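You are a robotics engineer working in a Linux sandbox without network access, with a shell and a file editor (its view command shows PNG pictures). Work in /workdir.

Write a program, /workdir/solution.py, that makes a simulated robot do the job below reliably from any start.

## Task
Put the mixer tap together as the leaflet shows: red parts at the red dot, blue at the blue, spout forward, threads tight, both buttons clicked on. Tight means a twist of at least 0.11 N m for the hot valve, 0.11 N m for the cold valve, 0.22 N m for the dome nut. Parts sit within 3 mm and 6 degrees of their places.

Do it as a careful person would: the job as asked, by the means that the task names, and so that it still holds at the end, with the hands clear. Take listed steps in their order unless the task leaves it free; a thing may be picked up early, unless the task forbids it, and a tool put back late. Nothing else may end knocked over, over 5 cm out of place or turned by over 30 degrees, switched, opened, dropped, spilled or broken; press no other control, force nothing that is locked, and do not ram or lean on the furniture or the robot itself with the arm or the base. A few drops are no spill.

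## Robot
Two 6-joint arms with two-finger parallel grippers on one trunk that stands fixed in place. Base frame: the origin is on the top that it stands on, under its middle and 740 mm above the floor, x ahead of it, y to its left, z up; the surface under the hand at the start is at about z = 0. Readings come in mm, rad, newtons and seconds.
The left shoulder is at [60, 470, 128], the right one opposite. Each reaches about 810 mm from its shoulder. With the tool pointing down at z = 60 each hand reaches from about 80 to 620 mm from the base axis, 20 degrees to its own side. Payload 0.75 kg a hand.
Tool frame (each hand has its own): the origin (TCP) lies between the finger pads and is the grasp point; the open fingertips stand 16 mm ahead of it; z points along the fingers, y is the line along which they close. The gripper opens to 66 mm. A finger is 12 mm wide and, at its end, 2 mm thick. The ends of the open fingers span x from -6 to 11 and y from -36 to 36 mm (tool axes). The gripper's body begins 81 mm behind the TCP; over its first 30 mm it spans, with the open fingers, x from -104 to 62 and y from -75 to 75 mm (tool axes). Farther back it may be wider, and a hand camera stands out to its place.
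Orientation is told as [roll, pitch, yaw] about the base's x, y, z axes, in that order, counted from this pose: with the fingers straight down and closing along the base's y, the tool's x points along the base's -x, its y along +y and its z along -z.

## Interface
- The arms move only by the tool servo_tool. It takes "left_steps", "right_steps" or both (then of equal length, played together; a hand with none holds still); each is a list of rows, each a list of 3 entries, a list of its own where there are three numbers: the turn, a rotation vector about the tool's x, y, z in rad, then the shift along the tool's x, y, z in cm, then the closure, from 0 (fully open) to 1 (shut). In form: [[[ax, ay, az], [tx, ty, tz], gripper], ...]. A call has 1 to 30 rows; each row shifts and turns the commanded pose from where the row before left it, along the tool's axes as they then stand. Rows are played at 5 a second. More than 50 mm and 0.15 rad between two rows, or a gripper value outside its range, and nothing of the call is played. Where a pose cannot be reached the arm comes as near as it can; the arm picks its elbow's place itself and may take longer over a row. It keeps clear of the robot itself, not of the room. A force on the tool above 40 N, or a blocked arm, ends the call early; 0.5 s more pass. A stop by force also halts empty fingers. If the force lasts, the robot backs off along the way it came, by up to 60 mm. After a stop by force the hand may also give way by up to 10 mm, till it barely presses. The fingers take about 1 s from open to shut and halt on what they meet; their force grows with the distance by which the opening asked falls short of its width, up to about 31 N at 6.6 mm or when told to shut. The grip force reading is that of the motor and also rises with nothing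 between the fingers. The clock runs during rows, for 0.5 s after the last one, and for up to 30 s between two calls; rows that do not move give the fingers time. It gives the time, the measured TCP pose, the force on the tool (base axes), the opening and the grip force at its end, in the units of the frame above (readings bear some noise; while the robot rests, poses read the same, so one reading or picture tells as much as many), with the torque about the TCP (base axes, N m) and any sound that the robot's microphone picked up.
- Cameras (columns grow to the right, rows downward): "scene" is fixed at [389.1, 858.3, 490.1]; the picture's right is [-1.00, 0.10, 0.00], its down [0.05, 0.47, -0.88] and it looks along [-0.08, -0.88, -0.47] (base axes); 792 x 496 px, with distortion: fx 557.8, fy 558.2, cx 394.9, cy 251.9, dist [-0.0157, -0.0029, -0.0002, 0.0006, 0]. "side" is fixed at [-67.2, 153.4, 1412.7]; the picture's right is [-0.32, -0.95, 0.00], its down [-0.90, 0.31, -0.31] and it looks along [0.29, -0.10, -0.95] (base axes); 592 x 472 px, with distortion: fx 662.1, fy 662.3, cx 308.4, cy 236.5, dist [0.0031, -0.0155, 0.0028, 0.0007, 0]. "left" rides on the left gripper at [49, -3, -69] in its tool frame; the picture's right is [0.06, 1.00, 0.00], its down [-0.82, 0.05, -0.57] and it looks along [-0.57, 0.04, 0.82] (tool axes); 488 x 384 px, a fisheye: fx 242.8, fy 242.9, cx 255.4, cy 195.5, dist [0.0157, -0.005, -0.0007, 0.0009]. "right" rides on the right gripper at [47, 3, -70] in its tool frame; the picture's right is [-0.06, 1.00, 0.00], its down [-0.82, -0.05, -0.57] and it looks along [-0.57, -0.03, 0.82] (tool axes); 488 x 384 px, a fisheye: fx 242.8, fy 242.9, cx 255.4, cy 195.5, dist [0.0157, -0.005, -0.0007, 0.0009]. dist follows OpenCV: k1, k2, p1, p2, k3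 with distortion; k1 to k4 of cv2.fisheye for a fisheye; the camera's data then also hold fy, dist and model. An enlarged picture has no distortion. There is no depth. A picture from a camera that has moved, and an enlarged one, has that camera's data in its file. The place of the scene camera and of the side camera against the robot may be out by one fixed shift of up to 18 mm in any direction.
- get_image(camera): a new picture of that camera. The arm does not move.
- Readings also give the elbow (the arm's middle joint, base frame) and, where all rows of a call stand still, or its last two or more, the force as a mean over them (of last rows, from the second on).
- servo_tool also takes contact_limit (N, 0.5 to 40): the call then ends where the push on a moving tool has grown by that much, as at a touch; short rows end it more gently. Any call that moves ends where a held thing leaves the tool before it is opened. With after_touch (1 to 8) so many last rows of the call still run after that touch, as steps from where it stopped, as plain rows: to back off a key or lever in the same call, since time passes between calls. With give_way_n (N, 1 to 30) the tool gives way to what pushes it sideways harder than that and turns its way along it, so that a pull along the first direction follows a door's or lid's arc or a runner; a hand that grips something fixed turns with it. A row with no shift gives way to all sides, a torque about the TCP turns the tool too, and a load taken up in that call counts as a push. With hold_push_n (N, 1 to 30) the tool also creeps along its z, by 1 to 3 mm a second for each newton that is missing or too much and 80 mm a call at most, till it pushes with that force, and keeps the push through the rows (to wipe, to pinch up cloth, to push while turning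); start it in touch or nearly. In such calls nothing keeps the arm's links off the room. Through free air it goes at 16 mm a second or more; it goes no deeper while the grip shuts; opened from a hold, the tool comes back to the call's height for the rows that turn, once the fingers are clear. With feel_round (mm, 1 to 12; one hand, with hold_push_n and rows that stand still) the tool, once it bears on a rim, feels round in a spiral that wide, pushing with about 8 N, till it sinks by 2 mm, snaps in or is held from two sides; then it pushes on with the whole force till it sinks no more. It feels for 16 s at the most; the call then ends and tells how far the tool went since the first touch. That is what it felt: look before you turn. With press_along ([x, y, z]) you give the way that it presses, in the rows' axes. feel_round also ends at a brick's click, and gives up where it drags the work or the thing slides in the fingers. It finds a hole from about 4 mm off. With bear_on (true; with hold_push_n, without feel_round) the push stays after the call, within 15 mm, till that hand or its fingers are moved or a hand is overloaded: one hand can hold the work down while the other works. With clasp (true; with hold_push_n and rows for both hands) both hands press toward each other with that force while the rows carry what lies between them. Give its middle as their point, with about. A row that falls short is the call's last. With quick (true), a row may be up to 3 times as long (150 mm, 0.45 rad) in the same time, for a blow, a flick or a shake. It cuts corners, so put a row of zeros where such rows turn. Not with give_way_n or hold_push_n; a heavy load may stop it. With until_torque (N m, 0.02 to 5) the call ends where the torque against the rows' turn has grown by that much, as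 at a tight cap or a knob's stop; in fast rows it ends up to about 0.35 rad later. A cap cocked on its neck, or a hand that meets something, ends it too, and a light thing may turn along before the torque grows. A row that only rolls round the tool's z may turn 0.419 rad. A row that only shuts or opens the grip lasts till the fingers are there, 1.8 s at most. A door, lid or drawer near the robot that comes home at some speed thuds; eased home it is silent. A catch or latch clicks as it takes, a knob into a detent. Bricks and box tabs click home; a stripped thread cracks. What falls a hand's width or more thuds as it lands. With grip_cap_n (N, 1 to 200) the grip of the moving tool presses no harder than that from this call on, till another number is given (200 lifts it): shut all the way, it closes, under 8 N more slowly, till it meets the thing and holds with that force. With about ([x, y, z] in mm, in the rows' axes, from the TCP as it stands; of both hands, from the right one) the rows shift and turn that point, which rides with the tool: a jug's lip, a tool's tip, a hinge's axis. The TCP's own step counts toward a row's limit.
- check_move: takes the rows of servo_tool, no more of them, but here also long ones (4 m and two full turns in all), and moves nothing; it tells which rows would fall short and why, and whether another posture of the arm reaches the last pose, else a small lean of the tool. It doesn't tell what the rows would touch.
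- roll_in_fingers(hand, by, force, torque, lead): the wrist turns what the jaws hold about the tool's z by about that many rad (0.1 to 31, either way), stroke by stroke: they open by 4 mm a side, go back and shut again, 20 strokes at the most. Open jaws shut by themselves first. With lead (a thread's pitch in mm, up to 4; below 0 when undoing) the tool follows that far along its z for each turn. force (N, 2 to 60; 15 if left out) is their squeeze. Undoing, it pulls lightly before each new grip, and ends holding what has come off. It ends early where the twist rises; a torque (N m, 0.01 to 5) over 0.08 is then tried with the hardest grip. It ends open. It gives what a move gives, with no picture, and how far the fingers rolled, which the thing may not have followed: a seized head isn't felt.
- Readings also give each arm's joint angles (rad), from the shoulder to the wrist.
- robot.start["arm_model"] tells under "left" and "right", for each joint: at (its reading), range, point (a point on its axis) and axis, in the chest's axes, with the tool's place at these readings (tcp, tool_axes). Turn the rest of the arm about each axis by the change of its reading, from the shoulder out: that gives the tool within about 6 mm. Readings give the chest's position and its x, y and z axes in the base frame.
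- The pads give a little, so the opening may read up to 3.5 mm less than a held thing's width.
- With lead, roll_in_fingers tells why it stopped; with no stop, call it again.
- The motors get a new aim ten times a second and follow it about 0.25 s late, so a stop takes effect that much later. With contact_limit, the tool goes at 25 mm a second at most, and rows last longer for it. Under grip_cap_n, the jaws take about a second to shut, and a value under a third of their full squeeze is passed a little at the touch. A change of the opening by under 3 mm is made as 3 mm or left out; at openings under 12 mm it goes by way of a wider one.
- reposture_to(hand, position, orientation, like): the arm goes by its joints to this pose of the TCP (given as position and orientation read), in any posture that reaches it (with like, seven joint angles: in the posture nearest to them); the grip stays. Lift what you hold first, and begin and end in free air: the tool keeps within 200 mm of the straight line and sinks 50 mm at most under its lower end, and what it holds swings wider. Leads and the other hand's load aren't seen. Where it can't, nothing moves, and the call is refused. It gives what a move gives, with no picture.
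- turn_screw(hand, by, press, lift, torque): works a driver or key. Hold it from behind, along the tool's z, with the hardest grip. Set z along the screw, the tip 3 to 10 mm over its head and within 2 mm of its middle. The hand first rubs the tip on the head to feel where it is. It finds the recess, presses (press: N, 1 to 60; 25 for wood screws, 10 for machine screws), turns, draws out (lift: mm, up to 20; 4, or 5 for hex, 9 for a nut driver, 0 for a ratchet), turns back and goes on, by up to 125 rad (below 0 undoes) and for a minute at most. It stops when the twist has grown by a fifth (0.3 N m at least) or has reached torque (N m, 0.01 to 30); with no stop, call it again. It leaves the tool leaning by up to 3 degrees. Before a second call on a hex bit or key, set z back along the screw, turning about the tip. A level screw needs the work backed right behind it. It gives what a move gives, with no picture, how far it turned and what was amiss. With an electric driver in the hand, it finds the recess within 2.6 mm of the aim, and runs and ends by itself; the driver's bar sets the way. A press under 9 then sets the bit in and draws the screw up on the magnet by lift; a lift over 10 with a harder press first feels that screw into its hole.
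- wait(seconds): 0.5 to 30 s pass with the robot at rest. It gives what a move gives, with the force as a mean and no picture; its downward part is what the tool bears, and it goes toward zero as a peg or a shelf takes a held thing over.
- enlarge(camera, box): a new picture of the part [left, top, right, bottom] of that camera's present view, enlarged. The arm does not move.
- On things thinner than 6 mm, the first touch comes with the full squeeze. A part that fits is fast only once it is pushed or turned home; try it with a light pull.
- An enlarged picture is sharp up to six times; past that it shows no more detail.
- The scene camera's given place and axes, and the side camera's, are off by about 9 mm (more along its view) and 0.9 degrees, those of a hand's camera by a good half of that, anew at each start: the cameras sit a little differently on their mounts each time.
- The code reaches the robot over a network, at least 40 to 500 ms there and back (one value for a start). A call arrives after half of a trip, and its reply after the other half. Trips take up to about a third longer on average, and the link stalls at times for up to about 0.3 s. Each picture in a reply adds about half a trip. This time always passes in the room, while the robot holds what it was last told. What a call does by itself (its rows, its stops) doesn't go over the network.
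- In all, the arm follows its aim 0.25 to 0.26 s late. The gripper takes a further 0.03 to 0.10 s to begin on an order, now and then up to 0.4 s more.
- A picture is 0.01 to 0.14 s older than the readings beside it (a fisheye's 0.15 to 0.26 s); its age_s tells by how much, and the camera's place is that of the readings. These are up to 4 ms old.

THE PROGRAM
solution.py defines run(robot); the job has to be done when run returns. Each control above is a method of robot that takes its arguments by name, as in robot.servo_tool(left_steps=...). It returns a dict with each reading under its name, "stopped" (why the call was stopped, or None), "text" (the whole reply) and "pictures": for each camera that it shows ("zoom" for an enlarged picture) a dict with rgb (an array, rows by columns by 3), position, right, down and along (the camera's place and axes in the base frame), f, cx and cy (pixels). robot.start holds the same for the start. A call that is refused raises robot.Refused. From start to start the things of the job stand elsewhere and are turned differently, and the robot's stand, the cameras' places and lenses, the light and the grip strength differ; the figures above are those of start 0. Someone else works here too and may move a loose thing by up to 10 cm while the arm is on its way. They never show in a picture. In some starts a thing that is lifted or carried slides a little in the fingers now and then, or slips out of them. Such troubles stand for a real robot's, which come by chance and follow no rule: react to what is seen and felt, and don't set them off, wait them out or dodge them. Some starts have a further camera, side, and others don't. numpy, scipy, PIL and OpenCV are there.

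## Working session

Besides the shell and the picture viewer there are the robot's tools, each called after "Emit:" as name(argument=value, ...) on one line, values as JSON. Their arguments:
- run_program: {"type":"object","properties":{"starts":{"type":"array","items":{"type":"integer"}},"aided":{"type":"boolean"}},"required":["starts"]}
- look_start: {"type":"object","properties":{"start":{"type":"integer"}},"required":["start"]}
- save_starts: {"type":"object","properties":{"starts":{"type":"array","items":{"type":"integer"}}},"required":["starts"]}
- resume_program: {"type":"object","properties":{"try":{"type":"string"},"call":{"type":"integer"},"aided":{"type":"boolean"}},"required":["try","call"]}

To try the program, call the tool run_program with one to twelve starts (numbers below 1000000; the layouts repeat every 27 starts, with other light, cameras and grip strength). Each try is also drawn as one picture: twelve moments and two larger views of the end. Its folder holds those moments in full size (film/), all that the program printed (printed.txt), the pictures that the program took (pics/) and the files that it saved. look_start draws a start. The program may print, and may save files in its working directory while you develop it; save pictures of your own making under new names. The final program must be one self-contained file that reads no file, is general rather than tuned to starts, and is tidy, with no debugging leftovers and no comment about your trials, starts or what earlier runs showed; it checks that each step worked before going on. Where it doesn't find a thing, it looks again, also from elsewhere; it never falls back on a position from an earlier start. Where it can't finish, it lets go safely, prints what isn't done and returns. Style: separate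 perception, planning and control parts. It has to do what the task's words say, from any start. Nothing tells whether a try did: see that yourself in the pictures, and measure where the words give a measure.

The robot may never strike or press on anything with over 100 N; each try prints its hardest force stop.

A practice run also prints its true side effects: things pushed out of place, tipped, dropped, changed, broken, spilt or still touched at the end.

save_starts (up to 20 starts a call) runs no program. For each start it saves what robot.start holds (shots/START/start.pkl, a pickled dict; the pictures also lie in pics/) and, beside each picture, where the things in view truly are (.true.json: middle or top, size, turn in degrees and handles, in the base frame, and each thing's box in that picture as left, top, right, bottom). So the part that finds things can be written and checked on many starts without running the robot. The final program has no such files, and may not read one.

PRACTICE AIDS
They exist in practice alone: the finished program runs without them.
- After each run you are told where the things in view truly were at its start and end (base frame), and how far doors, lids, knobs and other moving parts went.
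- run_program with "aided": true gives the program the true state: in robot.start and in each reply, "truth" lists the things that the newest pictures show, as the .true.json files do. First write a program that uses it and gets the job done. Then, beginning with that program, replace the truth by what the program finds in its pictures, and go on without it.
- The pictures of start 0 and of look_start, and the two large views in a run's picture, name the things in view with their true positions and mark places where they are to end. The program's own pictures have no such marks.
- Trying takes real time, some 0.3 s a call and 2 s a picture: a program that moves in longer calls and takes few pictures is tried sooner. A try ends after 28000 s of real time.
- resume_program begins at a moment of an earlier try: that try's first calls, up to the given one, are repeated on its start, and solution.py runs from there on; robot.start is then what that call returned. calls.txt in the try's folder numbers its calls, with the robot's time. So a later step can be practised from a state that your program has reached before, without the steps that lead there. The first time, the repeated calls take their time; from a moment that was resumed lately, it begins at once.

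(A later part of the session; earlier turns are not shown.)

```bash
cd /workdir && cat src/c_models.py src/d_find.py
```

```text
# ======================================================================================
# Perception: what the things look like (mm; a part's origin is the middle of its foot)
# ======================================================================================

PORT_X, PORT_Z, COLLAR_Z, POST_Z, DOT_Y, DOT_Z = 90.0, 81.4, 74.4, 135.0, -43.0, 37.5
BOARD_Z, BOARD_HALF = 8.0, np.array([160.0, 120.0])
LEAFLET_WIDTH = 420.0
TIP = 16.0  # the fingertips' lead over the TCP
FULL_OPENING = 66.0


def body_shape():
    """The red dot lies at -x, the blue one at +x, both on the front side, -y."""
    shape = Shape(2.5)
    shape.hull(box_corners((-139.5, 139.5), (-59.5, 59.5), (0, 35.3)))
    shape.hull(box_corners((-114, 114), (-24, 24), (30, 59)))
    for side in (-1, 1):
        shape.line((-130, side * 59.8, 35.6), (130, side * 59.8, 35.6), (0, side, 1), 0.7, 60)
        shape.line((side * 139.8, -52, 35.6), (side * 139.8, 52, 35.6), (side, 0, 1), 0.7, 24)
        shape.circle(10.95, DOT_Z, shift(side * PORT_X, DOT_Y), weight=1.5)
        port = shift(side * PORT_X)
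        shape.lathe([(18.95, 61), (18.95, PORT_Z)], port, [1], bore=10.1).mouth(11.85, PORT_Z, 10.4, 1.6, port)
    shape.lathe([(21, 61), (21, COLLAR_Z)], rims=[1])
    shape.lathe([(13.3, COLLAR_Z), (13.3, POST_Z - 1), (12, POST_Z)], rims=[1, 2], bore=8.1).mouth(9.45, POST_Z, 8.4, 1.1)
    for z in (85.5, 108.4):
        shape.circle(13.6, z, outward=(1, 0))
    return shape


def finger_corners(opening, side):
    gap = opening / 2
    corners = [(-3, 0, TIP), (7.1, 0, TIP), (-3, 1.5, TIP), (7.1, 1.5, TIP), (16.1, 22, -30), (-20, 22, -30),
               (-29, 7.4, -55), (26, 7.4, -52), (-29, 27, -55), (26, 27, -52), (-20, 27, -81), (20, 27, -81),
               (-20, 8, -81), (20, 8, -81)]
    return np.array([(x, side * (gap + y), z) for x, y, z in corners])


def fingers_shape(opening):
    """The two fingers in the tool's frame, with the edges that the hand's camera sees against the room."""
    shape = Shape()
    for side in (-1, 1):
        corners = finger_corners(opening, side)
        shape.line(corners[3], corners[4], (1, side, 0), 1, 30)
        shape.line(corners[0], corners[6], (-1, -side, 0), 1, 40)
        shape.line(corners[0] + EX, corners[1] - EX, EZ, 1.5, 8)
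    return shape


def fingers_screen(opening):
    shape = Shape()
    for side in (-1, 1):
        corners = finger_corners(opening, side)
        grown = corners + 0.5 * np.sign(corners - corners[:4].mean(0))
        shape.hull(grown[:7]).hull(np.vstack([grown[4:], [(12, side * (opening / 2 + 3), -12)]]))
    return shape


def hand_shape(opening):
    """All of the hand that could touch something."""
    shape = Shape()
    for side in (-1, 1):
        corners = finger_corners(opening, side)
        shape.hull(corners[:8]).hull(corners[4:])
    shape.hull(box_corners((-22, 22), (-78, 78), (-112, -81)))
    shape.hull(box_corners((20, 63), (-20, 20), (-112, -73)))
    shape.hull(box_corners((-120, -20), (-24, 24), (-145, -91)))
    return shape.hull(box_corners((-35, 35), (-35, 35), (-230, -112)))


def board_shape(side):
    """The mat on the robot's left (side 1) or right, with its cups and pegs; x runs away from the robot."""
    shape = Shape(6.0).hull(box_corners((-160, 160), (-120, 120), (0, BOARD_Z - 0.3)))
    for sign in (-1, 1):
        shape.line((-148, sign * 120, BOARD_Z), (148, sign * 120, BOARD_Z), (0, sign, 1))
        shape.line((sign * 160, -108, BOARD_Z), (sign * 160, 108, BOARD_Z), (sign, 0, 1))
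    for x, y, radius, top in FIXTURES[side]:
        shape.include(Shape(3.0).lathe([(radius, BOARD_Z), (radius, top)], rims=[1]), shift(x, y))
    return shape


def leaflet_shape(depth=140.0):
    """The sheet leans back along x from the middle of its lower edge."""
    half, top = LEAFLET_WIDTH / 2, np.array([depth, 0, 262.0])
    shape = Shape(6.0).hull(np.vstack([box_corners((0.5, 195), (-half, half), (0,)), top + half * EY, top - half * EY]))
    for side in (-1, 1):
        shape.line((0, side * half, 0), top + side * half * EY, (-1, side, 1))
    return shape.line((0, -half, 0), (0, half, 0), (-1, 0, 1))


def capped(profile, hollow, groove=None, hole=None):
    """A turned part with a hollow of this radius in its foot."""
    shape = Shape(1.0).lathe(profile).circle(hollow, 0, outward=(0, -1), weight=1.5)
    if groove:
        shape.circle(np.interp(groove, *np.transpose(profile)[::-1]), groove, outward=(1, 0), weight=0.6)
    if hole:
        shape.circle(hole, profile[-1][1], weight=1.5)
    return shape


def ring_shape():
    shape = Shape(1.0).lathe([(20, 0), (20, 4.5)], bore=13.7).mouth(15.05, 4.5, 14.0, 0.75)
    return shape.circle(14.0, 0.75, outward=(-2, -0.5)).circle(15.05, 0, outward=(0, -1))


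def valve_shape():
    shape = Shape(1.0).lathe([(8.3, 0), (9.7, 1.2), (9.7, 11), (9.7, 19.8)], rims=[0, 1, 2])
    shape.prism([level(np.pi / 6 + k * np.pi / 3)[:2] * 12.7 for k in range(6)], 19.8, 31.8)
    return shape.lathe([(7.9, 31.8), (7.9, 37.8)]).lathe([(3.95, 37.8), (3.95, 73), (3, 74)], rims=[0, 2])


def check_valve_shape():
    shape = Shape(1.0).lathe([(6.8, 0), (8, 1.2), (8, 45.9), (7, 47)], weight=0.7)
    for z in (6.0, 8.3, 36.5, 38.9):
        shape.circle(8.15, z, outward=(1, 0))
    return shape


def handle_shape():
    shape = capped([(11, 0), (11, 19), (10, 20)], 4.5, hole=4.5)
    arm = [(4.7, 10.5), (3.4, 19), (5.45, 22.8), (5.45, 27), (2, 29.5)]
    for k in range(4):
        shape.lathe(arm, along(level(k * np.pi / 2), (0, 0, 12)), rims=())
    return shape


def spout_shape():
    """The sleeve stands on the origin and the spout points along x."""
    shape = Shape(1.5).lathe([(20, 0), (20, 38)], bore=13.9).mouth(14.7, 38, 14.2, 0.5).circle(16, 0, outward=(0, -1))
    bends = [(20, 0, 17.3), (58, 0, 17.3), (116, 0, 77), (147, 0, 77)]
    for a, b in zip(bends, bends[1:]):
        shape.rod(a, b, 8.4)
    return shape.rod((150, 0, 74), (150, 0, 56), 8.4).lathe([(10.5, 35), (10.5, 56)], shift(150))


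class Kind:
    """A sort of part. It looks the same after a turn of 360 / folds degrees; no folds means that it is round.

    stances: the ways in which it can lie, each a turn and the number of headings to try it in.
    sure, least: the share of its outline that has to show, and the number of points on it.
    paint, pale: the share of it that has to show its colour, and how far glare may weaken that colour.
    marks: the points of it that catch the eye."""

    def __init__(self, name, shape, stances, sure, least, folds=0, paint=0.0, pale=1.0, marks=None):
        self.name, self.shape, self.folds = name, shape, folds
        self.sure, self.least, self.paint, self.pale = sure, least, paint, pale
        self.cloud = shape.cloud(4.0)
        self.centre = (self.cloud.min(0) + self.cloud.max(0)) / 2 * [folds == 1, 0, 1]
        self.size = np.linalg.norm(self.cloud - self.centre, axis=1).max()
        self.marks = np.array(marks or [self.centre], float)
        self.rests = [self.resting(about_z(2 * np.pi * k / count) @ rot(vector))
                      for vector, count in stances for k in range(count)]

    def like(self, pose, other):
        """Of the poses that put the part in the same place as this one, the one that is turned most like the other."""
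        spin = heading((inverse(pose) @ other)[:3, 0])
        return pose @ turn(EZ * (spin - wrap(spin, 2 * np.pi / self.folds) if self.folds else spin))

    def resting(self, rotation):
        """The pose with this turn, its middle over the origin and its lowest point at height zero."""
        return frame(rotation, np.r_[-(rotation @ self.centre)[:2], -(self.cloud @ rotation[2]).min()])


UPRIGHT, LEANING, LYING, UPTURNED = (0, 0, 0), (0, 0.33, 0), (0, np.pi / 2, 0), (0, np.pi, 0)
CAP_STANCES = [(UPRIGHT, 1), (LEANING, 8), (LYING, 16), (UPTURNED, 1)]
FIXTURES = {1: [(20, -60, 14.5, 20), (-43, 40, 12.5, 20), (105, 36, 17, 16)],
            -1: [(20, 60, 14.5, 20), (35, -80, 13, 20), (-115, -80, 9, 42), (105, -36, 17, 16)]}
BODY = body_shape()
LEAFLET = leaflet_shape()
BOARDS = {side: board_shape(side) for side in FIXTURES}
MAST = (5, 0, 110), (-125, 0, 500)  # the ends of the pole that leans back from the robot's trunk
VALVE = Kind("valve", valve_shape(), [(UPRIGHT, 5), (LYING, 24)], 0.55, 100, 6, 0.08, marks=[(0, 0, 18), (0, 0, 55)])
CHECK_VALVE = Kind("check valve", check_valve_shape(), [(UPRIGHT, 1), (LYING, 24)], 0.55, 70, paint=0.3)
RING = Kind("ring", ring_shape(), [(UPRIGHT, 1), (LEANING, 8)], 0.68, 130)
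SPOUT = Kind("spout", spout_shape(), [(vector, 32) for vector in (UPRIGHT, (0, 0.26, 0), (1.5, 0, 0), (-1.5, 0, 0))],
             0.45, 160, 1, marks=[(0, 0, 19), (75, 0, 35), (140, 0, 65)])
NUT = Kind("nut", capped([(20.05, 0), (20.05, 29), (15, 34)], 14.5, 26.3), CAP_STANCES, 0.62, 110)
SHROUD = Kind("shroud", capped([(19, 0), (18.05, 24), (15, 27)], 15, 19.4, 4.6), CAP_STANCES, 0.62, 110)
HANDLE = Kind("handle", handle_shape(), [(UPRIGHT, 7), (UPTURNED, 7)], 0.45, 90, 4)
BUTTON = Kind("button", capped([(9, 0), (9, 10.9), (7, 12.9)], 4.5, 6.0), CAP_STANCES + [((0, 0.65, 0), 8)], 0.62, 50,
              paint=0.45, pale=0.7)
# ======================================================================================
# Perception: finding things in a picture
# ======================================================================================

COLOURS = {"red": (0, 0.25), "green": (1, 0.08), "blue": (2, 0.135)}  # channel, and its least lead over the others


def colour_mask(picture, colour, pale=1.0):
    channel, lead = COLOURS[colour]
    rgb = cv2.GaussianBlur(picture.rgb.astype(np.float32), (0, 0), 0.8)
    return rgb[..., channel] - np.delete(rgb, channel, 2).max(2) > pale * lead * (rgb.sum(2) + DARK)


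def colour_share(picture, colour, points, pale):
    """The share of these points that show the colour."""
    pixels = picture.pixels(points)
    pixels = pixels[picture.contains(pixels)].round().astype(int)
    return float(colour_mask(picture, colour, pale)[pixels[:, 1], pixels[:, 0]].mean()) if len(pixels) else 0.0


def blobs(mask, least):
    """The pixels of each patch in a mask, the largest first."""
    count, labels, stats, _ = cv2.connectedComponentsWithStats(mask.astype(np.uint8))
    order = [k for k in np.argsort(-stats[:, cv2.CC_STAT_AREA]) if k and stats[k, cv2.CC_STAT_AREA] >= least]
    return [np.argwhere(labels == k)[:, ::-1].astype(float) for k in order[:12]]


def shortlist(picture, guesses, reach, count, shrink, screens=()):
    """Swings each guess, a shape and a pose, about the camera by up to reach pixels till it meets most edges.

    Gives the best ones as (index of the guess, pose)."""
    maps, reach, eye = picture.directions(shrink), int(reach / shrink) + 1, shift(*picture.pose[:3, 3])
    found = []
    for index, (shape, pose) in enumerate(guesses):
        contour = Contour(picture, shape, pose, screens, 300)
        if len(contour.points) < 10:
            continue
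        scores = slide(maps, (contour.pixels + 0.5) / shrink - 0.5, contour.normals, contour.weights, reach)
        middle = contour.pixels.mean(0)
        found += [(value, index, middle, (place - reach) * shrink) for value, place in peaks(scores, 2, 2)]
    best = []
    for _, index, middle, offset in sorted(found, key=lambda entry: -entry[0])[:count]:
        before, after = picture.rays([middle, middle + offset])
        best.append((index, eye @ turn(np.cross(before, after)) @ inverse(eye) @ guesses[index][1]))
    return best


def best_fit(picture, shape, poses, prior, reach, count=3, sigmas=(4, 2, 1), screens=(), shrink=2):
    """The best fit of a shape near any of these poses."""
    starts = [pose for _, pose in shortlist(picture, [(shape, pose) for pose in poses], reach, count, shrink, screens)]
    fits = [fit_shape([picture], shape, pose, prior, sigmas, screens) for pose in (poses[0], *starts)]
    return max(fits, key=lambda fit: fit.merit)


def spun(pose, count, centre=(0, 0, 0)):
    """The pose turned in equal steps about the upright line through a point."""
    return [shift(*centre) @ turn(EZ * 2 * np.pi * k / count) @ inverse(shift(*centre)) @ pose for k in range(count)]


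def find_body(picture, shape=BODY):
    """Looks for the tap body round each red or blue spot that could be one of its dots."""
    poses = []
    for colour, x in (("red", -PORT_X), ("blue", PORT_X)):
        for pixels in blobs(colour_mask(picture, colour), 12):
            spot = picture.on_plane(pixels, DOT_Z)
            if norm(spot.std(0)) < 18 and norm(spot.mean(0)) < 900:
                poses += spun(shift(*(spot.mean(0) - [x, DOT_Y, DOT_Z])), 36, spot.mean(0))
    starts = shortlist(picture, [(shape, pose) for pose in poses], 6, 8, 2)
    fits = [fit_shape([picture], shape, pose, firmness(40, 10), (6, 4, 2, 1)) for _, pose in starts]
    return max(fits, key=lambda fit: fit.merit, default=Fit(np.eye(4)))


def painted(picture, kind, colour, pose):
    """Whether a part at this pose shows the colour that it should have."""
    points = apply(pose, kind.cloud * [0.7, 0.7, 0.9] + kind.centre * 0.1)
    points = points[~picture.screen.hides(points, picture.pose[:3, 3])]
    return colour is None or colour_share(picture, colour, points, kind.pale) > kind.paint


def fit_part(picture, kind, starts, prior, screens=()):
    """The best fit from these starts, tried again from close by in case it has caught on a highlight or a shadow."""
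    centre, axes = apply(starts[0], kind.centre), picture.pose[:3, :3]
    sigmas = np.maximum(np.array([2, 1, 0.5, 0.3]) * picture.scale(centre), 1)
    fit, anchor = max(((fit_shape([picture], kind.shape, pose, prior, sigmas, screens), pose) for pose in starts),
                      key=lambda pair: pair[0].merit)
    for step in np.vstack([np.eye(6), -np.eye(6)]) * [1.5, 1.5, 3, 0.15, 0.15, 0.05]:
        centre = apply(fit.pose, kind.centre)
        pose = frame(rot(axes @ step[3:]), centre + axes @ step[:3]) @ shift(*-centre) @ fit.pose
        fit = max(fit, fit_shape([picture], kind.shape, pose, prior, sigmas[1:], screens, anchor), key=lambda f: f.merit)
    return fit


def find_part(picture, kind, colour, point, reach, settle, screens=()):
    """The best fit of such a part lying within reach mm of the point; settle lets a pose down on the ground."""
    scale, eye = picture.scale(point), picture.pose[:3, 3]

    def behind(pose, mark, aim):
        for _ in range(2):
            here = apply(pose, mark)
            pose = settle(kind, moved(pose, eye + (aim - eye) * (here[2] - eye[2]) / (aim[2] - eye[2]) - here))
        return pose

    if colour and colour_mask(picture, colour, kind.pale).sum() < 40 * scale ** 2:
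        return Fit(np.eye(4))
    poses = [behind(rest, mark, point) for rest in kind.rests for mark in kind.marks]
    found = shortlist(picture, [(kind.shape, pose) for pose in poses], reach * scale, 8, max(2, round(scale)), screens)
    starts = [behind(poses[index], kind.centre, apply(swung, kind.centre)) for index, swung in found]
    starts = [pose for pose in starts if painted(picture, kind, colour, pose)]
    return fit_part(picture, kind, starts, firmness((10, 10, 2), (6, 6, 15)), screens) if starts else Fit(np.eye(4))


def refind_part(picture, kind, poses, prior, reach, screens=()):
    """The best fit of a part within reach mm of any of these poses."""
    scale = picture.scale(apply(poses[0], kind.centre))
    found = shortlist(picture, [(kind.shape, pose) for pose in poses], reach * scale, 5, max(2, round(scale * 0.7)), screens)
    starts = [moved(poses[index], apply(swung, kind.centre) - apply(poses[index], kind.centre)) for index, swung in found]
    return fit_part(picture, kind, [poses[0], *starts], prior, screens)


def slide_part(picture, kind, poses, screens):
    """The best fit of a part that can only slide along and turn about the upright axis of these poses."""
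    sigmas = np.maximum(np.array([1, 0.5, 0.3]) * picture.scale(poses[0][:3, 3]), 1)
    prior = firmness((0.15, 0.15, 3), (1, 1, 10))
    return max((fit_shape([picture], kind.shape, pose, prior, sigmas, screens) for pose in poses), key=lambda fit: fit.merit)


def fit_tap(whole, close, tap, body, screens=()):
    """The body's pose from a whole picture and an enlarged one, taken from the same place."""
    prior = firmness(3, 0.7)
    fit = fit_shape([whole], tap, body, prior, (4, 2, 1), screens)
    if fit.score < 0.62:
        poses = [flat(body) @ turn(EZ * by) for by in np.radians([0, -4, 4, -8, 8, -13, 13, -18, 18])]
        wide = best_fit(whole, tap, poses, firmness((15, 15, 2), (0.7, 0.7, 6)), 45, 6, screens=screens)
        if wide.merit > 1.05 * fit.merit:
            fit, body = wide, wide.pose
    return fit_shape([whole, close], tap, fit.pose, prior, (3, 1.5, 1), screens, body)


def fit_fingers(picture, opening, tool):
    """Where the hand's own fingers lie in its picture."""
    screen, picture.screen = picture.screen, None
    sight = unit(picture.pose[:3, 3] - tool[:3, 3])
    fits = [fit_shape([picture], fingers_shape(opening), moved(tool, far * sight + aside * tool[:3, 1]),
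                      firmness(8, 1), (10, 6, 3, 1.5, 1), anchor=tool) for far in (-8, 8) for aside in (-3, 3)]
    picture.screen = screen
    return max(fits, key=lambda fit: fit.score)


def find_board(pictures, side):
    """Looks for this side's mat round the middle of the largest blue-grey patch."""
    patches = []
    for picture in pictures:
        red, green, blue = cv2.split(cv2.GaussianBlur(picture.rgb.astype(np.float32), (0, 0), 1.5))
        mask = (blue - red > 0.03 * (red + green + blue)) & (green > red) & (green > 0.2 * np.median(green))
        for pixels in blobs(mask, 2000):
            points = picture.on_plane(pixels[::7], BOARD_Z)
            if norm(points.mean(0)) < 700 and points[:, 1].mean() * side > 0:
                patches.append((len(pixels), picture, points))
    if not patches:
        return Fit(np.eye(4))
    _, picture, points = max(patches, key=lambda patch: patch[0])
    (x, y), _, angle = cv2.minAreaRect(points[:, :2].astype(np.float32))
    poses = spun(frame(about_z(np.radians(angle)), (x, y, 0)), 4, (x, y, 0))
    prior = firmness((20, 20, 4), (0.7, 0.7, 10))
    fits = [best_fit(picture, BOARDS[side], [pose], prior, 20, 2, (6, 3, 1.5, 1)) for pose in poses]
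    return max(fits, key=lambda fit: fit.merit)


def find_leaflet(pictures):
    """The leaflet stands across the far side of the table and faces the robot."""
    prior = firmness((15, 25, 1), (0.2, 0.2, 3))
    fits = [fit_shape(pictures, LEAFLET, shift(x, y), prior, (10, 6, 3, 2))
            for x in range(480, 661, 20) for y in range(-140, 141, 35)]
    return max(fits, key=lambda fit: fit.merit)


class Foreground:
    """What a picture from above shows on the wood and the mats beside the things that are known."""

    STEP = 2

    def __init__(self, picture, mats, known):
        self.picture = picture
        tones = picture.tones(0.7)[::self.STEP, ::self.STEP]
        self.pixels = np.indices(tones.shape[:2])[::-1].transpose(1, 2, 0) * self.STEP
        self.points = picture.on_plane(self.pixels, BOARD_Z + 0.5)
        x, y = self.points[..., 0], self.points[..., 1]
        self.open = ((np.linalg.norm((self.pixels - picture.centre) / picture.focal, axis=2) < 0.95)
                     & (x > -20) & (x < 680) & (np.abs(y) < 640))
        for shape, pose in [(picture.screen, np.eye(4)), *known]:
            self.cover(shape, pose)
        inside = np.full(x.shape, -1e3)
        for pose in mats:
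            inside = np.maximum(inside, (BOARD_HALF - np.abs(apply(inverse(pose), self.points)[..., :2])).min(2))
        wood, mat = self._unlike(tones, inside < -3, 0.5), self._unlike(tones, inside > 3, 0.0)
        self.strength = np.where(inside < -8, wood, np.where(inside > 8, mat, np.minimum(wood, mat) - 0.4)).clip(0)

    def _unlike(self, tones, region, darkest):
        """From 0 to 1, how unlike each pixel is to the surface that fills the region."""
        region = region & self.open
        if region.sum() < 50:
            return np.ones(region.shape, np.float32)
        light = tones[..., 0] + DARK
        values = np.dstack([tones[..., 1:] / light[..., None], np.log(light)])
        usual = np.median(values[region], axis=0)
        weights = (region & (np.linalg.norm(values[..., :2] - usual[:2], axis=2) < 0.2)).astype(np.float32)
        local = cv2.GaussianBlur((values - usual) * weights[..., None], (0, 0), 7)
        off = values - usual - local / (cv2.GaussianBlur(weights, (0, 0), 7)[..., None] + 0.02)
        unlike = np.maximum((np.linalg.norm(off[..., :2], axis=2) - 0.14) / 0.14, (off[..., 2] - 0.22) / 0.15)
        return np.maximum(unlike, (darkest - np.exp(off[..., 2])) / 0.12).clip(0, 1)

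    def cover(self, shape, pose):
        back = inverse(pose)
        hidden = np.zeros(self.open.shape, np.uint8)
        hidden[self.open] = shape.hides(apply(back, self.points[self.open]), apply(back, self.picture.pose[:3, 3]))
        self.open &= cv2.dilate(hidden, np.ones((5, 5), np.uint8)) == 0

    def strike(self, point, radius):
        eye = self.picture.pose[:3, 3]
        self.open &= np.linalg.norm(np.cross(unit(self.points - eye), point - eye), axis=2) > radius

    def spots(self):
        """The places that stand out, as (strength, point), the plainest first."""
        salience = cv2.GaussianBlur((self.strength * self.open).astype(np.float32), (0, 0), 2.5)
        return [(value, self.picture.on_plane(place * self.STEP, 20.0))
                for value, place in peaks(salience, 30, 4) if value > 0.13]
```

```bash
cd /workdir && cat src/b_pic.py src/g_arm.py
```

```text
# ======================================================================================
# Perception: pictures and edge fitting
# ======================================================================================

DARK = 14  # added to the brightness that a contrast is measured against, so grain in the shade counts little
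TONES = np.array([[0.33, 0.34, 0.33], [0.9, 0.0, -0.9], [-0.6, 1.2, -0.6]], np.float32)


class Picture:
    """One picture, with the best known pose of its camera in the room."""

    def __init__(self, data, pose=None):
        self.rgb = np.ascontiguousarray(data["rgb"])
        self.height, self.width = self.rgb.shape[:2]
        self.focal = np.array([data["f"], data.get("fy", data["f"])])
        self.centre = np.array([data["cx"], data["cy"]])
        self.fisheye = data["dist"] if data.get("model") == "fisheye" else None
        axes = np.column_stack([data["right"], data["down"], data["along"]])
        self.told = frame(Rotation.from_matrix(axes).as_matrix(), data["position"])
        self.pose = self.told if pose is None else pose
        self.screen = None
        self._tones, self._directions = {}, {}

    def project(self, points):
        """Pixels of points given in the camera's frame."""
        if self.fisheye is None:
            return points[..., :2] / np.maximum(points[..., 2:], 1e-3) * self.focal + self.centre
        radius = np.linalg.norm(points[..., :2], axis=-1, keepdims=True) + 1e-9
        return points[..., :2] / radius * self._bend(np.arctan2(radius, points[..., 2:])) * self.focal + self.centre

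    def _bend(self, angle):
        k, square = self.fisheye, angle * angle
        return angle * (1 + square * (k[0] + square * (k[1] + square * (k[2] + square * k[3]))))

    def pixels(self, points):
        return self.project(apply(inverse(self.pose), points))

    def rays(self, pixels):
        """Directions in the room of these pixels."""
        plane = (np.asarray(pixels, float) - self.centre) / self.focal
        if self.fisheye is None:
            rays = np.concatenate([plane, np.ones_like(plane[..., :1])], -1)
        else:
            angle = bent = np.linalg.norm(plane, axis=-1, keepdims=True) + 1e-9
            for _ in range(4):
                angle = angle + bent - self._bend(angle)
            rays = np.concatenate([plane / bent * np.sin(angle), np.cos(angle)], -1)
        return unit(rays) @ self.pose[:3, :3].T

    def on_plane(self, pixels, z):
        rays = self.rays(pixels)
        return self.pose[:3, 3] + rays * ((z - self.pose[2, 3]) / np.minimum(rays[..., 2:], -1e-3))

    def contains(self, pixels, margin=3):
        return ((pixels >= margin) & (pixels < [self.width - margin, self.height - margin])).all(-1)

    def tones(self, blur):
        """Brightness and two colour differences."""
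        if blur not in self._tones:
            self._tones[blur] = cv2.transform(cv2.GaussianBlur(self.rgb.astype(np.float32), (0, 0), blur), TONES)
        return self._tones[blur]

    def directions(self, shrink):
        if shrink not in self._directions:
            small = cv2.resize(self.tones(0.7), None, fx=1 / shrink, fy=1 / shrink, interpolation=cv2.INTER_AREA)
            self._directions[shrink] = direction_maps(small)
        return self._directions[shrink]

    def scale(self, point):
        """Pixels a millimetre at this point."""
        return self.focal[0] / norm(point - self.pose[:3, 3])


def sample(image, pixels):
    grid = np.ascontiguousarray(pixels, np.float32)
    return cv2.remap(image, grid, None, cv2.INTER_LINEAR, borderMode=cv2.BORDER_REPLICATE)


class Contour:
    """The samples of a shape's outline that one picture shows, and the edges found across them."""

    def __init__(self, picture, shape, pose, screens=(), most=None):
        self.picture = picture
        self.to_camera = inverse(picture.pose)
        local = self.to_camera @ pose
        eye = inverse(local)[:3, 3]
        points, tangents, lifted, weights = shape.outline(eye)
        seen = apply(local, points)
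        keep = np.flatnonzero((weights > 0) & (seen[:, 2] > 10) & picture.contains(picture.project(seen)))
        if most and len(keep) > most:
            keep = keep[np.linspace(0, len(keep) - 1, most).astype(int)]
        keep = keep[~shape.hides(lifted[keep], eye)]
        for screen in filter(None, (picture.screen, *screens)):
            keep = keep[~screen.hides(apply(pose, lifted[keep]), picture.pose[:3, 3])]
        seen, tangents = seen[keep], tangents[keep] @ local[:3, :3].T
        self.index, self.points = keep, points[keep]
        self.pixels = picture.project(seen)
        self.planes = unit(np.cross(seen, tangents))
        run = picture.project(seen + 0.1 * tangents) - self.pixels
        self.tangents = unit(run)
        self.normals = self.tangents[:, ::-1] * [1, -1]
        self.gain = 10 * ((picture.project(seen + 0.1 * self.planes) - self.pixels) * self.normals).sum(1)
        lengths = np.minimum(10 * np.linalg.norm(run, axis=1) / (np.abs(self.gain) + 1e-9), 1)
        cell = 1.2 * picture.scale(pose[:3, 3])  # samples that fall together count once
        cells = (self.pixels // cell).astype(int) @ [1, 331] % 8191
        self.weights = weights[keep] * lengths / np.maximum(np.bincount(cells, lengths)[cells] / 1.6, 1)

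    def search(self, reach, blur):
        """Finds the edges within reach pixels of each sample."""
        step = max(0.5, 0.6 * blur)
        count = int(reach / step) + 2
        offsets = np.arange(-count, count + 1) * step
        line = self.pixels[:, None] + offsets[None, :, None] * self.normals[:, None]
        tones = self.picture.tones(blur)
        lanes = [sample(tones, line + k * (1 + blur) * self.tangents[:, None]) for k in (-1, 0, 1)]
        profile = sum(lanes) / 3
        rise = np.linalg.norm(profile[:, 2:] - profile[:, :-2], axis=2) / (2 * step)
        sideways = np.linalg.norm(lanes[2] - lanes[0], axis=2)[:, 1:-1] / (2 + 2 * blur)
        before, peak, after = rise[:, :-2], rise[:, 1:-1], rise[:, 2:]
        contrast = (peak - 1.2 * sideways[:, 1:-1]).clip(0) * (blur + 0.7) * 2.5 / (profile[:, 2:-2, 0] + DARK)
        self.strength = ((peak > before) & (peak >= after)) * contrast ** 2 / (contrast ** 2 + 0.1 ** 2)
        self.offsets = offsets[2:-2] + step * 0.5 * (before - after) / np.minimum(before + after - 2 * peak, -1e-9)
        return self

    def misfit(self, pose):
        """How far each sample has gone along its normal at this pose, and the rates of that."""
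        room = apply(pose, self.points)
        scale = self.gain[:, None] * self.planes
        gone = (scale * apply(self.to_camera, room)).sum(1)
        pull = scale @ self.to_camera[:3, :3]
        return gone, np.hstack([pull, np.cross(room - pose[:3, 3], pull)])

    def match(self, gone, sigma):
        """The likeliest edge for each sample, and the trust in it."""
        errors = self.offsets - gone[:, None]
        likely = self.strength * np.exp(-0.5 * np.minimum((errors / sigma) ** 2, 50))
        best = likely.argmax(1)[:, None]
        return np.take_along_axis(errors, best, 1)[:, 0], np.take_along_axis(likely, best, 1)[:, 0]


class Fit:
    """A shape's pose, how much of its outline the pictures bear out, and how firmly they fix it."""

    def __init__(self, pose, score=0.0, support=0.0, information=None):
        self.pose, self.score, self.support = pose, score, support
        self.information = np.zeros((6, 6)) if information is None else information
        self.merit = score * support


def firmness(position_mm, turn_deg, axes=np.eye(3)):
    """Information matrix of a guess with these standard errors along the given axes."""
    both = np.kron(np.eye(2), axes[:3, :3])
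    return both / np.r_[np.broadcast_to(position_mm, 3), np.radians(np.broadcast_to(turn_deg, 3))] ** 2 @ both.T


def fit_shape(pictures, shape, pose, prior, sigmas=(6, 3, 1.5, 1), screens=(), anchor=None):
    """Moves the shape till its outline lies on the pictures' edges, from coarse to fine."""
    anchor = pose if anchor is None else anchor
    for sigma in sigmas:
        contours = [Contour(picture, shape, pose, screens) for picture in pictures]
        contours = [c.search(2.5 * sigma + 1, 0.7 if sigma < 2.5 else 1.2 if sigma < 5 else 2.0)
                    for c in contours if len(c.points) > 5]
        if not contours:
            return Fit(pose)
        for _ in range(4):
            information, pull, support, total = np.zeros((6, 6)), np.zeros(6), 0.0, 1e-9
            for contour in contours:
                gone, rates = contour.misfit(pose)
                errors, trust = contour.match(gone, sigma)
                weighted = rates.T * (trust * contour.weights / (2 * sigma) ** 2)
                information += weighted @ rates
                pull += weighted @ errors
                support += trust @ contour.weights
                total += contour.weights.sum()
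            pose = nudged(pose, np.linalg.solve(information + prior, pull + prior @ difference(pose, anchor)))
    return Fit(pose, float(support / total), float(support), information)


DIRECTIONS = 8


def direction_maps(tones):
    """For each of eight edge directions, how strongly such an edge shows near each pixel."""
    gx, gy = cv2.Sobel(tones, cv2.CV_32F, 1, 0, scale=0.125), cv2.Sobel(tones, cv2.CV_32F, 0, 1, scale=0.125)
    add = np.ones((1, 3), np.float32)
    xx, yy, xy = (cv2.transform(product, add) for product in (gx * gx, gy * gy, gx * gy))
    energy = np.hypot(xx - yy, 2 * xy) + 1e-9
    strength = energy / (energy + (0.035 * (tones[..., 0] + DARK)) ** 2)
    maps = []
    for angle in np.arange(DIRECTIONS) * 2 * np.pi / DIRECTIONS:
        agreement = 0.5 + ((xx - yy) * np.float32(np.cos(angle)) + 2 * xy * np.float32(np.sin(angle))) / (2 * energy)
        agreement *= agreement
        agreement *= agreement
        maps.append(cv2.GaussianBlur(strength * agreement * agreement, (0, 0), 0.8))
    maps = np.array(maps)
    return maps - 0.7 * maps.mean(0)


def slide(maps, pixels, normals, weights, reach, most=150):
    """Scores of a set of edge samples for every shift within reach."""
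    pick = np.linspace(0, len(pixels) - 1, min(most, len(pixels))).astype(int)
    bins = np.round(np.arctan2(normals[pick, 1], normals[pick, 0]) * DIRECTIONS / np.pi).astype(int) % DIRECTIONS
    size = 2 * reach + 1
    scores = np.zeros((size, size), np.float32)
    for k, (x, y), weight in zip(bins, np.round(pixels[pick]).astype(int) - reach, weights[pick].astype(np.float32)):
        left, top = max(-x, 0), max(-y, 0)
        window = maps[k, y + top:max(y + size, 0), x + left:max(x + size, 0)]
        scores[top:top + window.shape[0], left:left + window.shape[1]] += weight * window
    return scores / (weights[pick].sum() + 1e-9)


def peaks(scores, count, apart):
    """The highest separate maxima of a map, as (value, [x, y])."""
    tops = cv2.dilate(scores, np.ones((2 * apart + 1, 2 * apart + 1), np.uint8))
    rows, columns = np.nonzero((scores >= tops) & (scores > 0))
    order = np.argsort(-scores[rows, columns])[:count]
    return [(float(scores[rows[k], columns[k]]), np.array([columns[k], rows[k]], float)) for k in order]
# ======================================================================================
# Control: one arm
# ======================================================================================

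FRICTION = np.array([2.5, 11.0, 8.0, 3.0, 3.7, 3.0]) * 1e-3  # rad by which each joint trails its command
STIFFNESS = np.array([70.0, 265.0, 250.0, 70.0, 200.0, 9.0])  # N m / rad


class Trouble(Exception):
    """A step did not work out."""


class Arm:
    """Moves one arm to true poses, leading each soft joint by what it has been seen to trail."""

    def __init__(self, robot, hand):
        self.robot, self.hand = robot, hand
        self.model = ArmModel(robot.start, hand)
        self.side = np.sign(self.model.shoulder[1])
        self.closure = 0.0
        self.part, self.held = None, None  # what the fingers hold, and its pose in the tool's frame
        self.clicks = 0
        self.read(robot.start)
        self.take_up()

    def read(self, reply):
        self.reply = reply
        angles = np.array(reply[self.hand + "_joint angles"])[JOINTS]
        self.joints = self.model.backward(read_pose(reply, self.hand), angles)
        self.opening = reply[self.hand + "_width"]
        self.clicks += any(sound in str(reply.get("heard")) for sound in ("click", "snap"))

    @property
    def pose(self):
        return self.model.tool(self.joints)

    @property
    def load(self):
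        """The pose of the held part."""
        return self.pose @ self.held

    @property
    def wrist(self):
        """The last joint's angle, counted the way that tightens a screw."""
        return self.joints[5] * self.model.signs[5]

    @property
    def twist(self):
        """The torque (N m) of the last joint, counted the way that tightens a screw."""
        return -read_pose(self.reply, self.hand)[:3, 2] @ self.reply[self.hand + "_ft_torque"]

    def rates(self, point):
        """How fast a point of the tool moves with each joint."""
        rates = self.model.jacobian(self.joints)
        return rates[:3] + np.cross(rates[3:].T, self.pose[:3, :3] @ point).T

    def take_up(self):
        """At the start and after a stop the robot's command is the one that holds the arm where it is."""
        self.way = np.zeros(6)  # the way that each joint last turned
        self.slack = np.zeros(6)  # how far the joints are seen to trail beyond their sag and friction
        self.reckon(self.joints + np.eye(6)[5] * self.model.signs[5] * self.twist / STIFFNESS[5])

    def reckon(self, aim):
        """Takes the robot's command, to which all rows are added, to be this aim."""
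        self.aim, self.command = aim, self.model.forward(aim - self.model.sag(aim))

    def play(self, aims, **options):
        """Sends these aims of the joints, one a row; gives the reason for a stop, if there was one."""
        rows = []
        for aim in aims:
            before = self.command
            self.reckon(aim)
            step = inverse(before) @ self.command
            count = int(max(norm(step[:3, 3]) / 48, norm(rotvec(step)) / 0.145)) + 1
            part, ahead = rotvec(step) / count, step[:3, 3] / count / 10
            rows += [[part.tolist(), (rot(-k * part) @ ahead).tolist(), self.closure] for k in range(count)]
        return self._send(rows, **options)

    def _send(self, rows, **options):
        for first in range(0, len(rows), 30):
            self.read(self.robot.servo_tool(**{self.hand + "_steps": rows[first:first + 30]}, **options))
            if self.reply["stopped"]:
                self.take_up()
                break
        return self.reply["stopped"]

    def roll(self, angle, step=0.4, **options):
        """Turns the last joint alone."""
        count = int(abs(angle) / step) + 1
        self.reckon(self.aim + np.eye(6)[5] * angle * self.model.signs[5])
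        return self._send([[[0, 0, angle / count], [0, 0, 0], self.closure]] * count, **options)

    def follow(self, path, learn=True):
        """Takes the joints through the path; in free air it learns how far they trail."""
        aims, last = [], self.joints
        for joints in path:
            moving = np.abs(joints - last) > 0.002
            self.way = np.where(moving, np.sign(joints - last), self.way)
            last = np.where(moving, joints, last)
            aims.append(joints + self.slack + self.way * FRICTION)
        stopped = self.play(aims)
        if stopped:
            raise Trouble(stopped)
        if learn:
            if norm((self.model.tool(path[-1]) - self.pose)[:3, 3]) > 30:
                raise Trouble(f"the {self.hand} hand does not get to where it was sent")
            self.slack = (self.slack + 0.7 * (path[-1] - self.joints).clip(-0.03, 0.03)).clip(-0.04, 0.04)

    def sweep(self, path):
        """A long way through free air; some of what is missed at its end is put down to a misreckoned command."""
        self.slack = np.zeros(6)
        self.follow(path)
        self.reckon(self.aim - 0.4 * self.slack)
        self.slack *= 0.6

    def straight(self, goal, step=12.0):
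        """Joints along a straight line from here to the goal."""
        start, joints = self.pose, self.joints
        change = difference(start, goal)
        count = int(max(norm(change[:3]) / step, norm(change[3:]) / (step / 200))) + 1
        path = []
        for share in np.arange(1, count + 1) / count:
            joints = self.model.joints_for(nudged(start, change * share), joints)
            path.append(joints)
        return path

    def move(self, goal, step=12.0, learn=True):
        self.follow(self.straight(goal, step), learn)

    def trim(self, point, goal, within=0.6, tries=5):
        """Brings a point of the tool over the goal by the wrist alone, which sticks least."""
        for _ in range(tries):
            miss = (goal - apply(self.pose, point))[:2]
            if norm(miss) < within:
                return
            if norm(miss) > 14:
                raise Trouble(f"the {self.hand} hand is held off its place")
            ease = np.array([0.1, 0.0, 0.15, 1.0, 1.0, 0.0])
            step = ease * np.linalg.lstsq(self.rates(point)[:2] * ease, miss, rcond=None)[0]
            way = np.where(np.abs(step) > 0.0015, np.sign(step), self.way)
            stopped = self.play([self.aim + 0.8 * step + 0.7 * (way - self.way) * FRICTION])
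            if stopped:
                raise Trouble(stopped)
            self.way = way
            self.slack = np.where(ease == 1, self.aim - self.joints - way * FRICTION, self.slack)

    def lean(self, joints, rows):
        """Aims at these joints, whatever holds the arm back."""
        lead = joints - self.joints
        self.way = np.sign(lead) * (np.abs(lead) > 0.004)
        goal = joints + self.slack + self.way * FRICTION
        return self.play([self.aim + (goal - self.aim) * (k + 1) / rows for k in range(rows)])

    def bend(self, force, point=(0, 0, 0)):
        """By how much the joints give when a point of the tool bears on something with this force."""
        return self.rates(point).T @ force / 1000 / STIFFNESS

    def push(self, force, point=(0, 0, 0), rows=3):
        return self.lean(self.joints + self.bend(force, point), rows)

    def drag(self, by):
        """Slides what the fingers hold over the table. The waist is weak, so the way zigzags along the arm."""
        start, force, by = self.pose, 13.0, by * [1, 1, 0]
        for _ in range(30):
            gone = (self.pose - start)[:3, 3] * [1, 1, 0]
            if norm(by - gone) < 9:
                return
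            way = unit(by) * min(gone @ unit(by) + 25, norm(by)) - gone
            out = unit((self.pose[:3, 3] - self.model.shoulder) * [1, 1, 0])
            aside = np.clip(way @ np.cross(EZ, out), -16, 16)
            step = np.cross(EZ, out) * aside + out * np.copysign(np.clip(abs(way @ out), abs(aside), 20), way @ out)
            goal = moved(start, gone + step + EZ)
            if self.lean(self.model.joints_for(goal, self.joints) + self.bend(force * unit(step), EZ * TIP), 5):
                return
            force = np.clip(force + 0.2 * (goal - self.pose)[:3, 3] @ unit(step), 6, 18)

    def feel(self, direction):
        """Bears on a rim, and feels round on it for the way in. Only a stop makes the robot's command known again."""
        way, still = self.pose[:3, :3].T @ direction, [0, 0, 0]
        if not self._send([[still, still, self.closure]] * 2, hold_push_n=8, feel_round=4, press_along=way.tolist()):
            self._send([[still, (way / 10).tolist(), self.closure]] * 15, contact_limit=0.5)
        self.take_up()

    def relax(self):
        """Stops leaning on anything."""
        self.push(np.zeros(3), rows=2)

    def spread(self, opening):
        """Sets the opening that the fingers take during the next move."""
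        self.closure = float(np.clip(1 - opening / FULL_OPENING, 0, 1))

    def grip(self, opening):
        self.spread(opening)
        self._send([[[0, 0, 0], [0, 0, 0], self.closure]])

    def look(self, centre=None, radius=0.0):
        """A picture from the hand's camera: all of it, or enlarged round a ball of this radius."""
        camera = self.model.camera(self.joints)
        if centre is None:
            reply = self.robot.get_image(camera=self.hand)
        else:
            lens, seen = self.model.lens, apply(inverse(camera), centre)
            half = max(radius * lens.focal[0] / norm(seen), 30)
            size = np.array([lens.width, lens.height])
            middle = lens.project(seen).clip(half / 2, size - half / 2)
            box = np.r_[(middle - half).clip(0), np.minimum(middle + half, size)]
            reply = self.robot.enlarge(camera=self.hand, box=[int(round(edge)) for edge in box])
        picture = Picture(next(iter(reply["pictures"].values())))
        picture.pose = camera @ inverse(self.model.forward(self.joints) @ self.model.told_mount) @ picture.told
        picture.screen = Shape().include(fingers_screen(self.opening), self.pose, 0)
        return picture
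```

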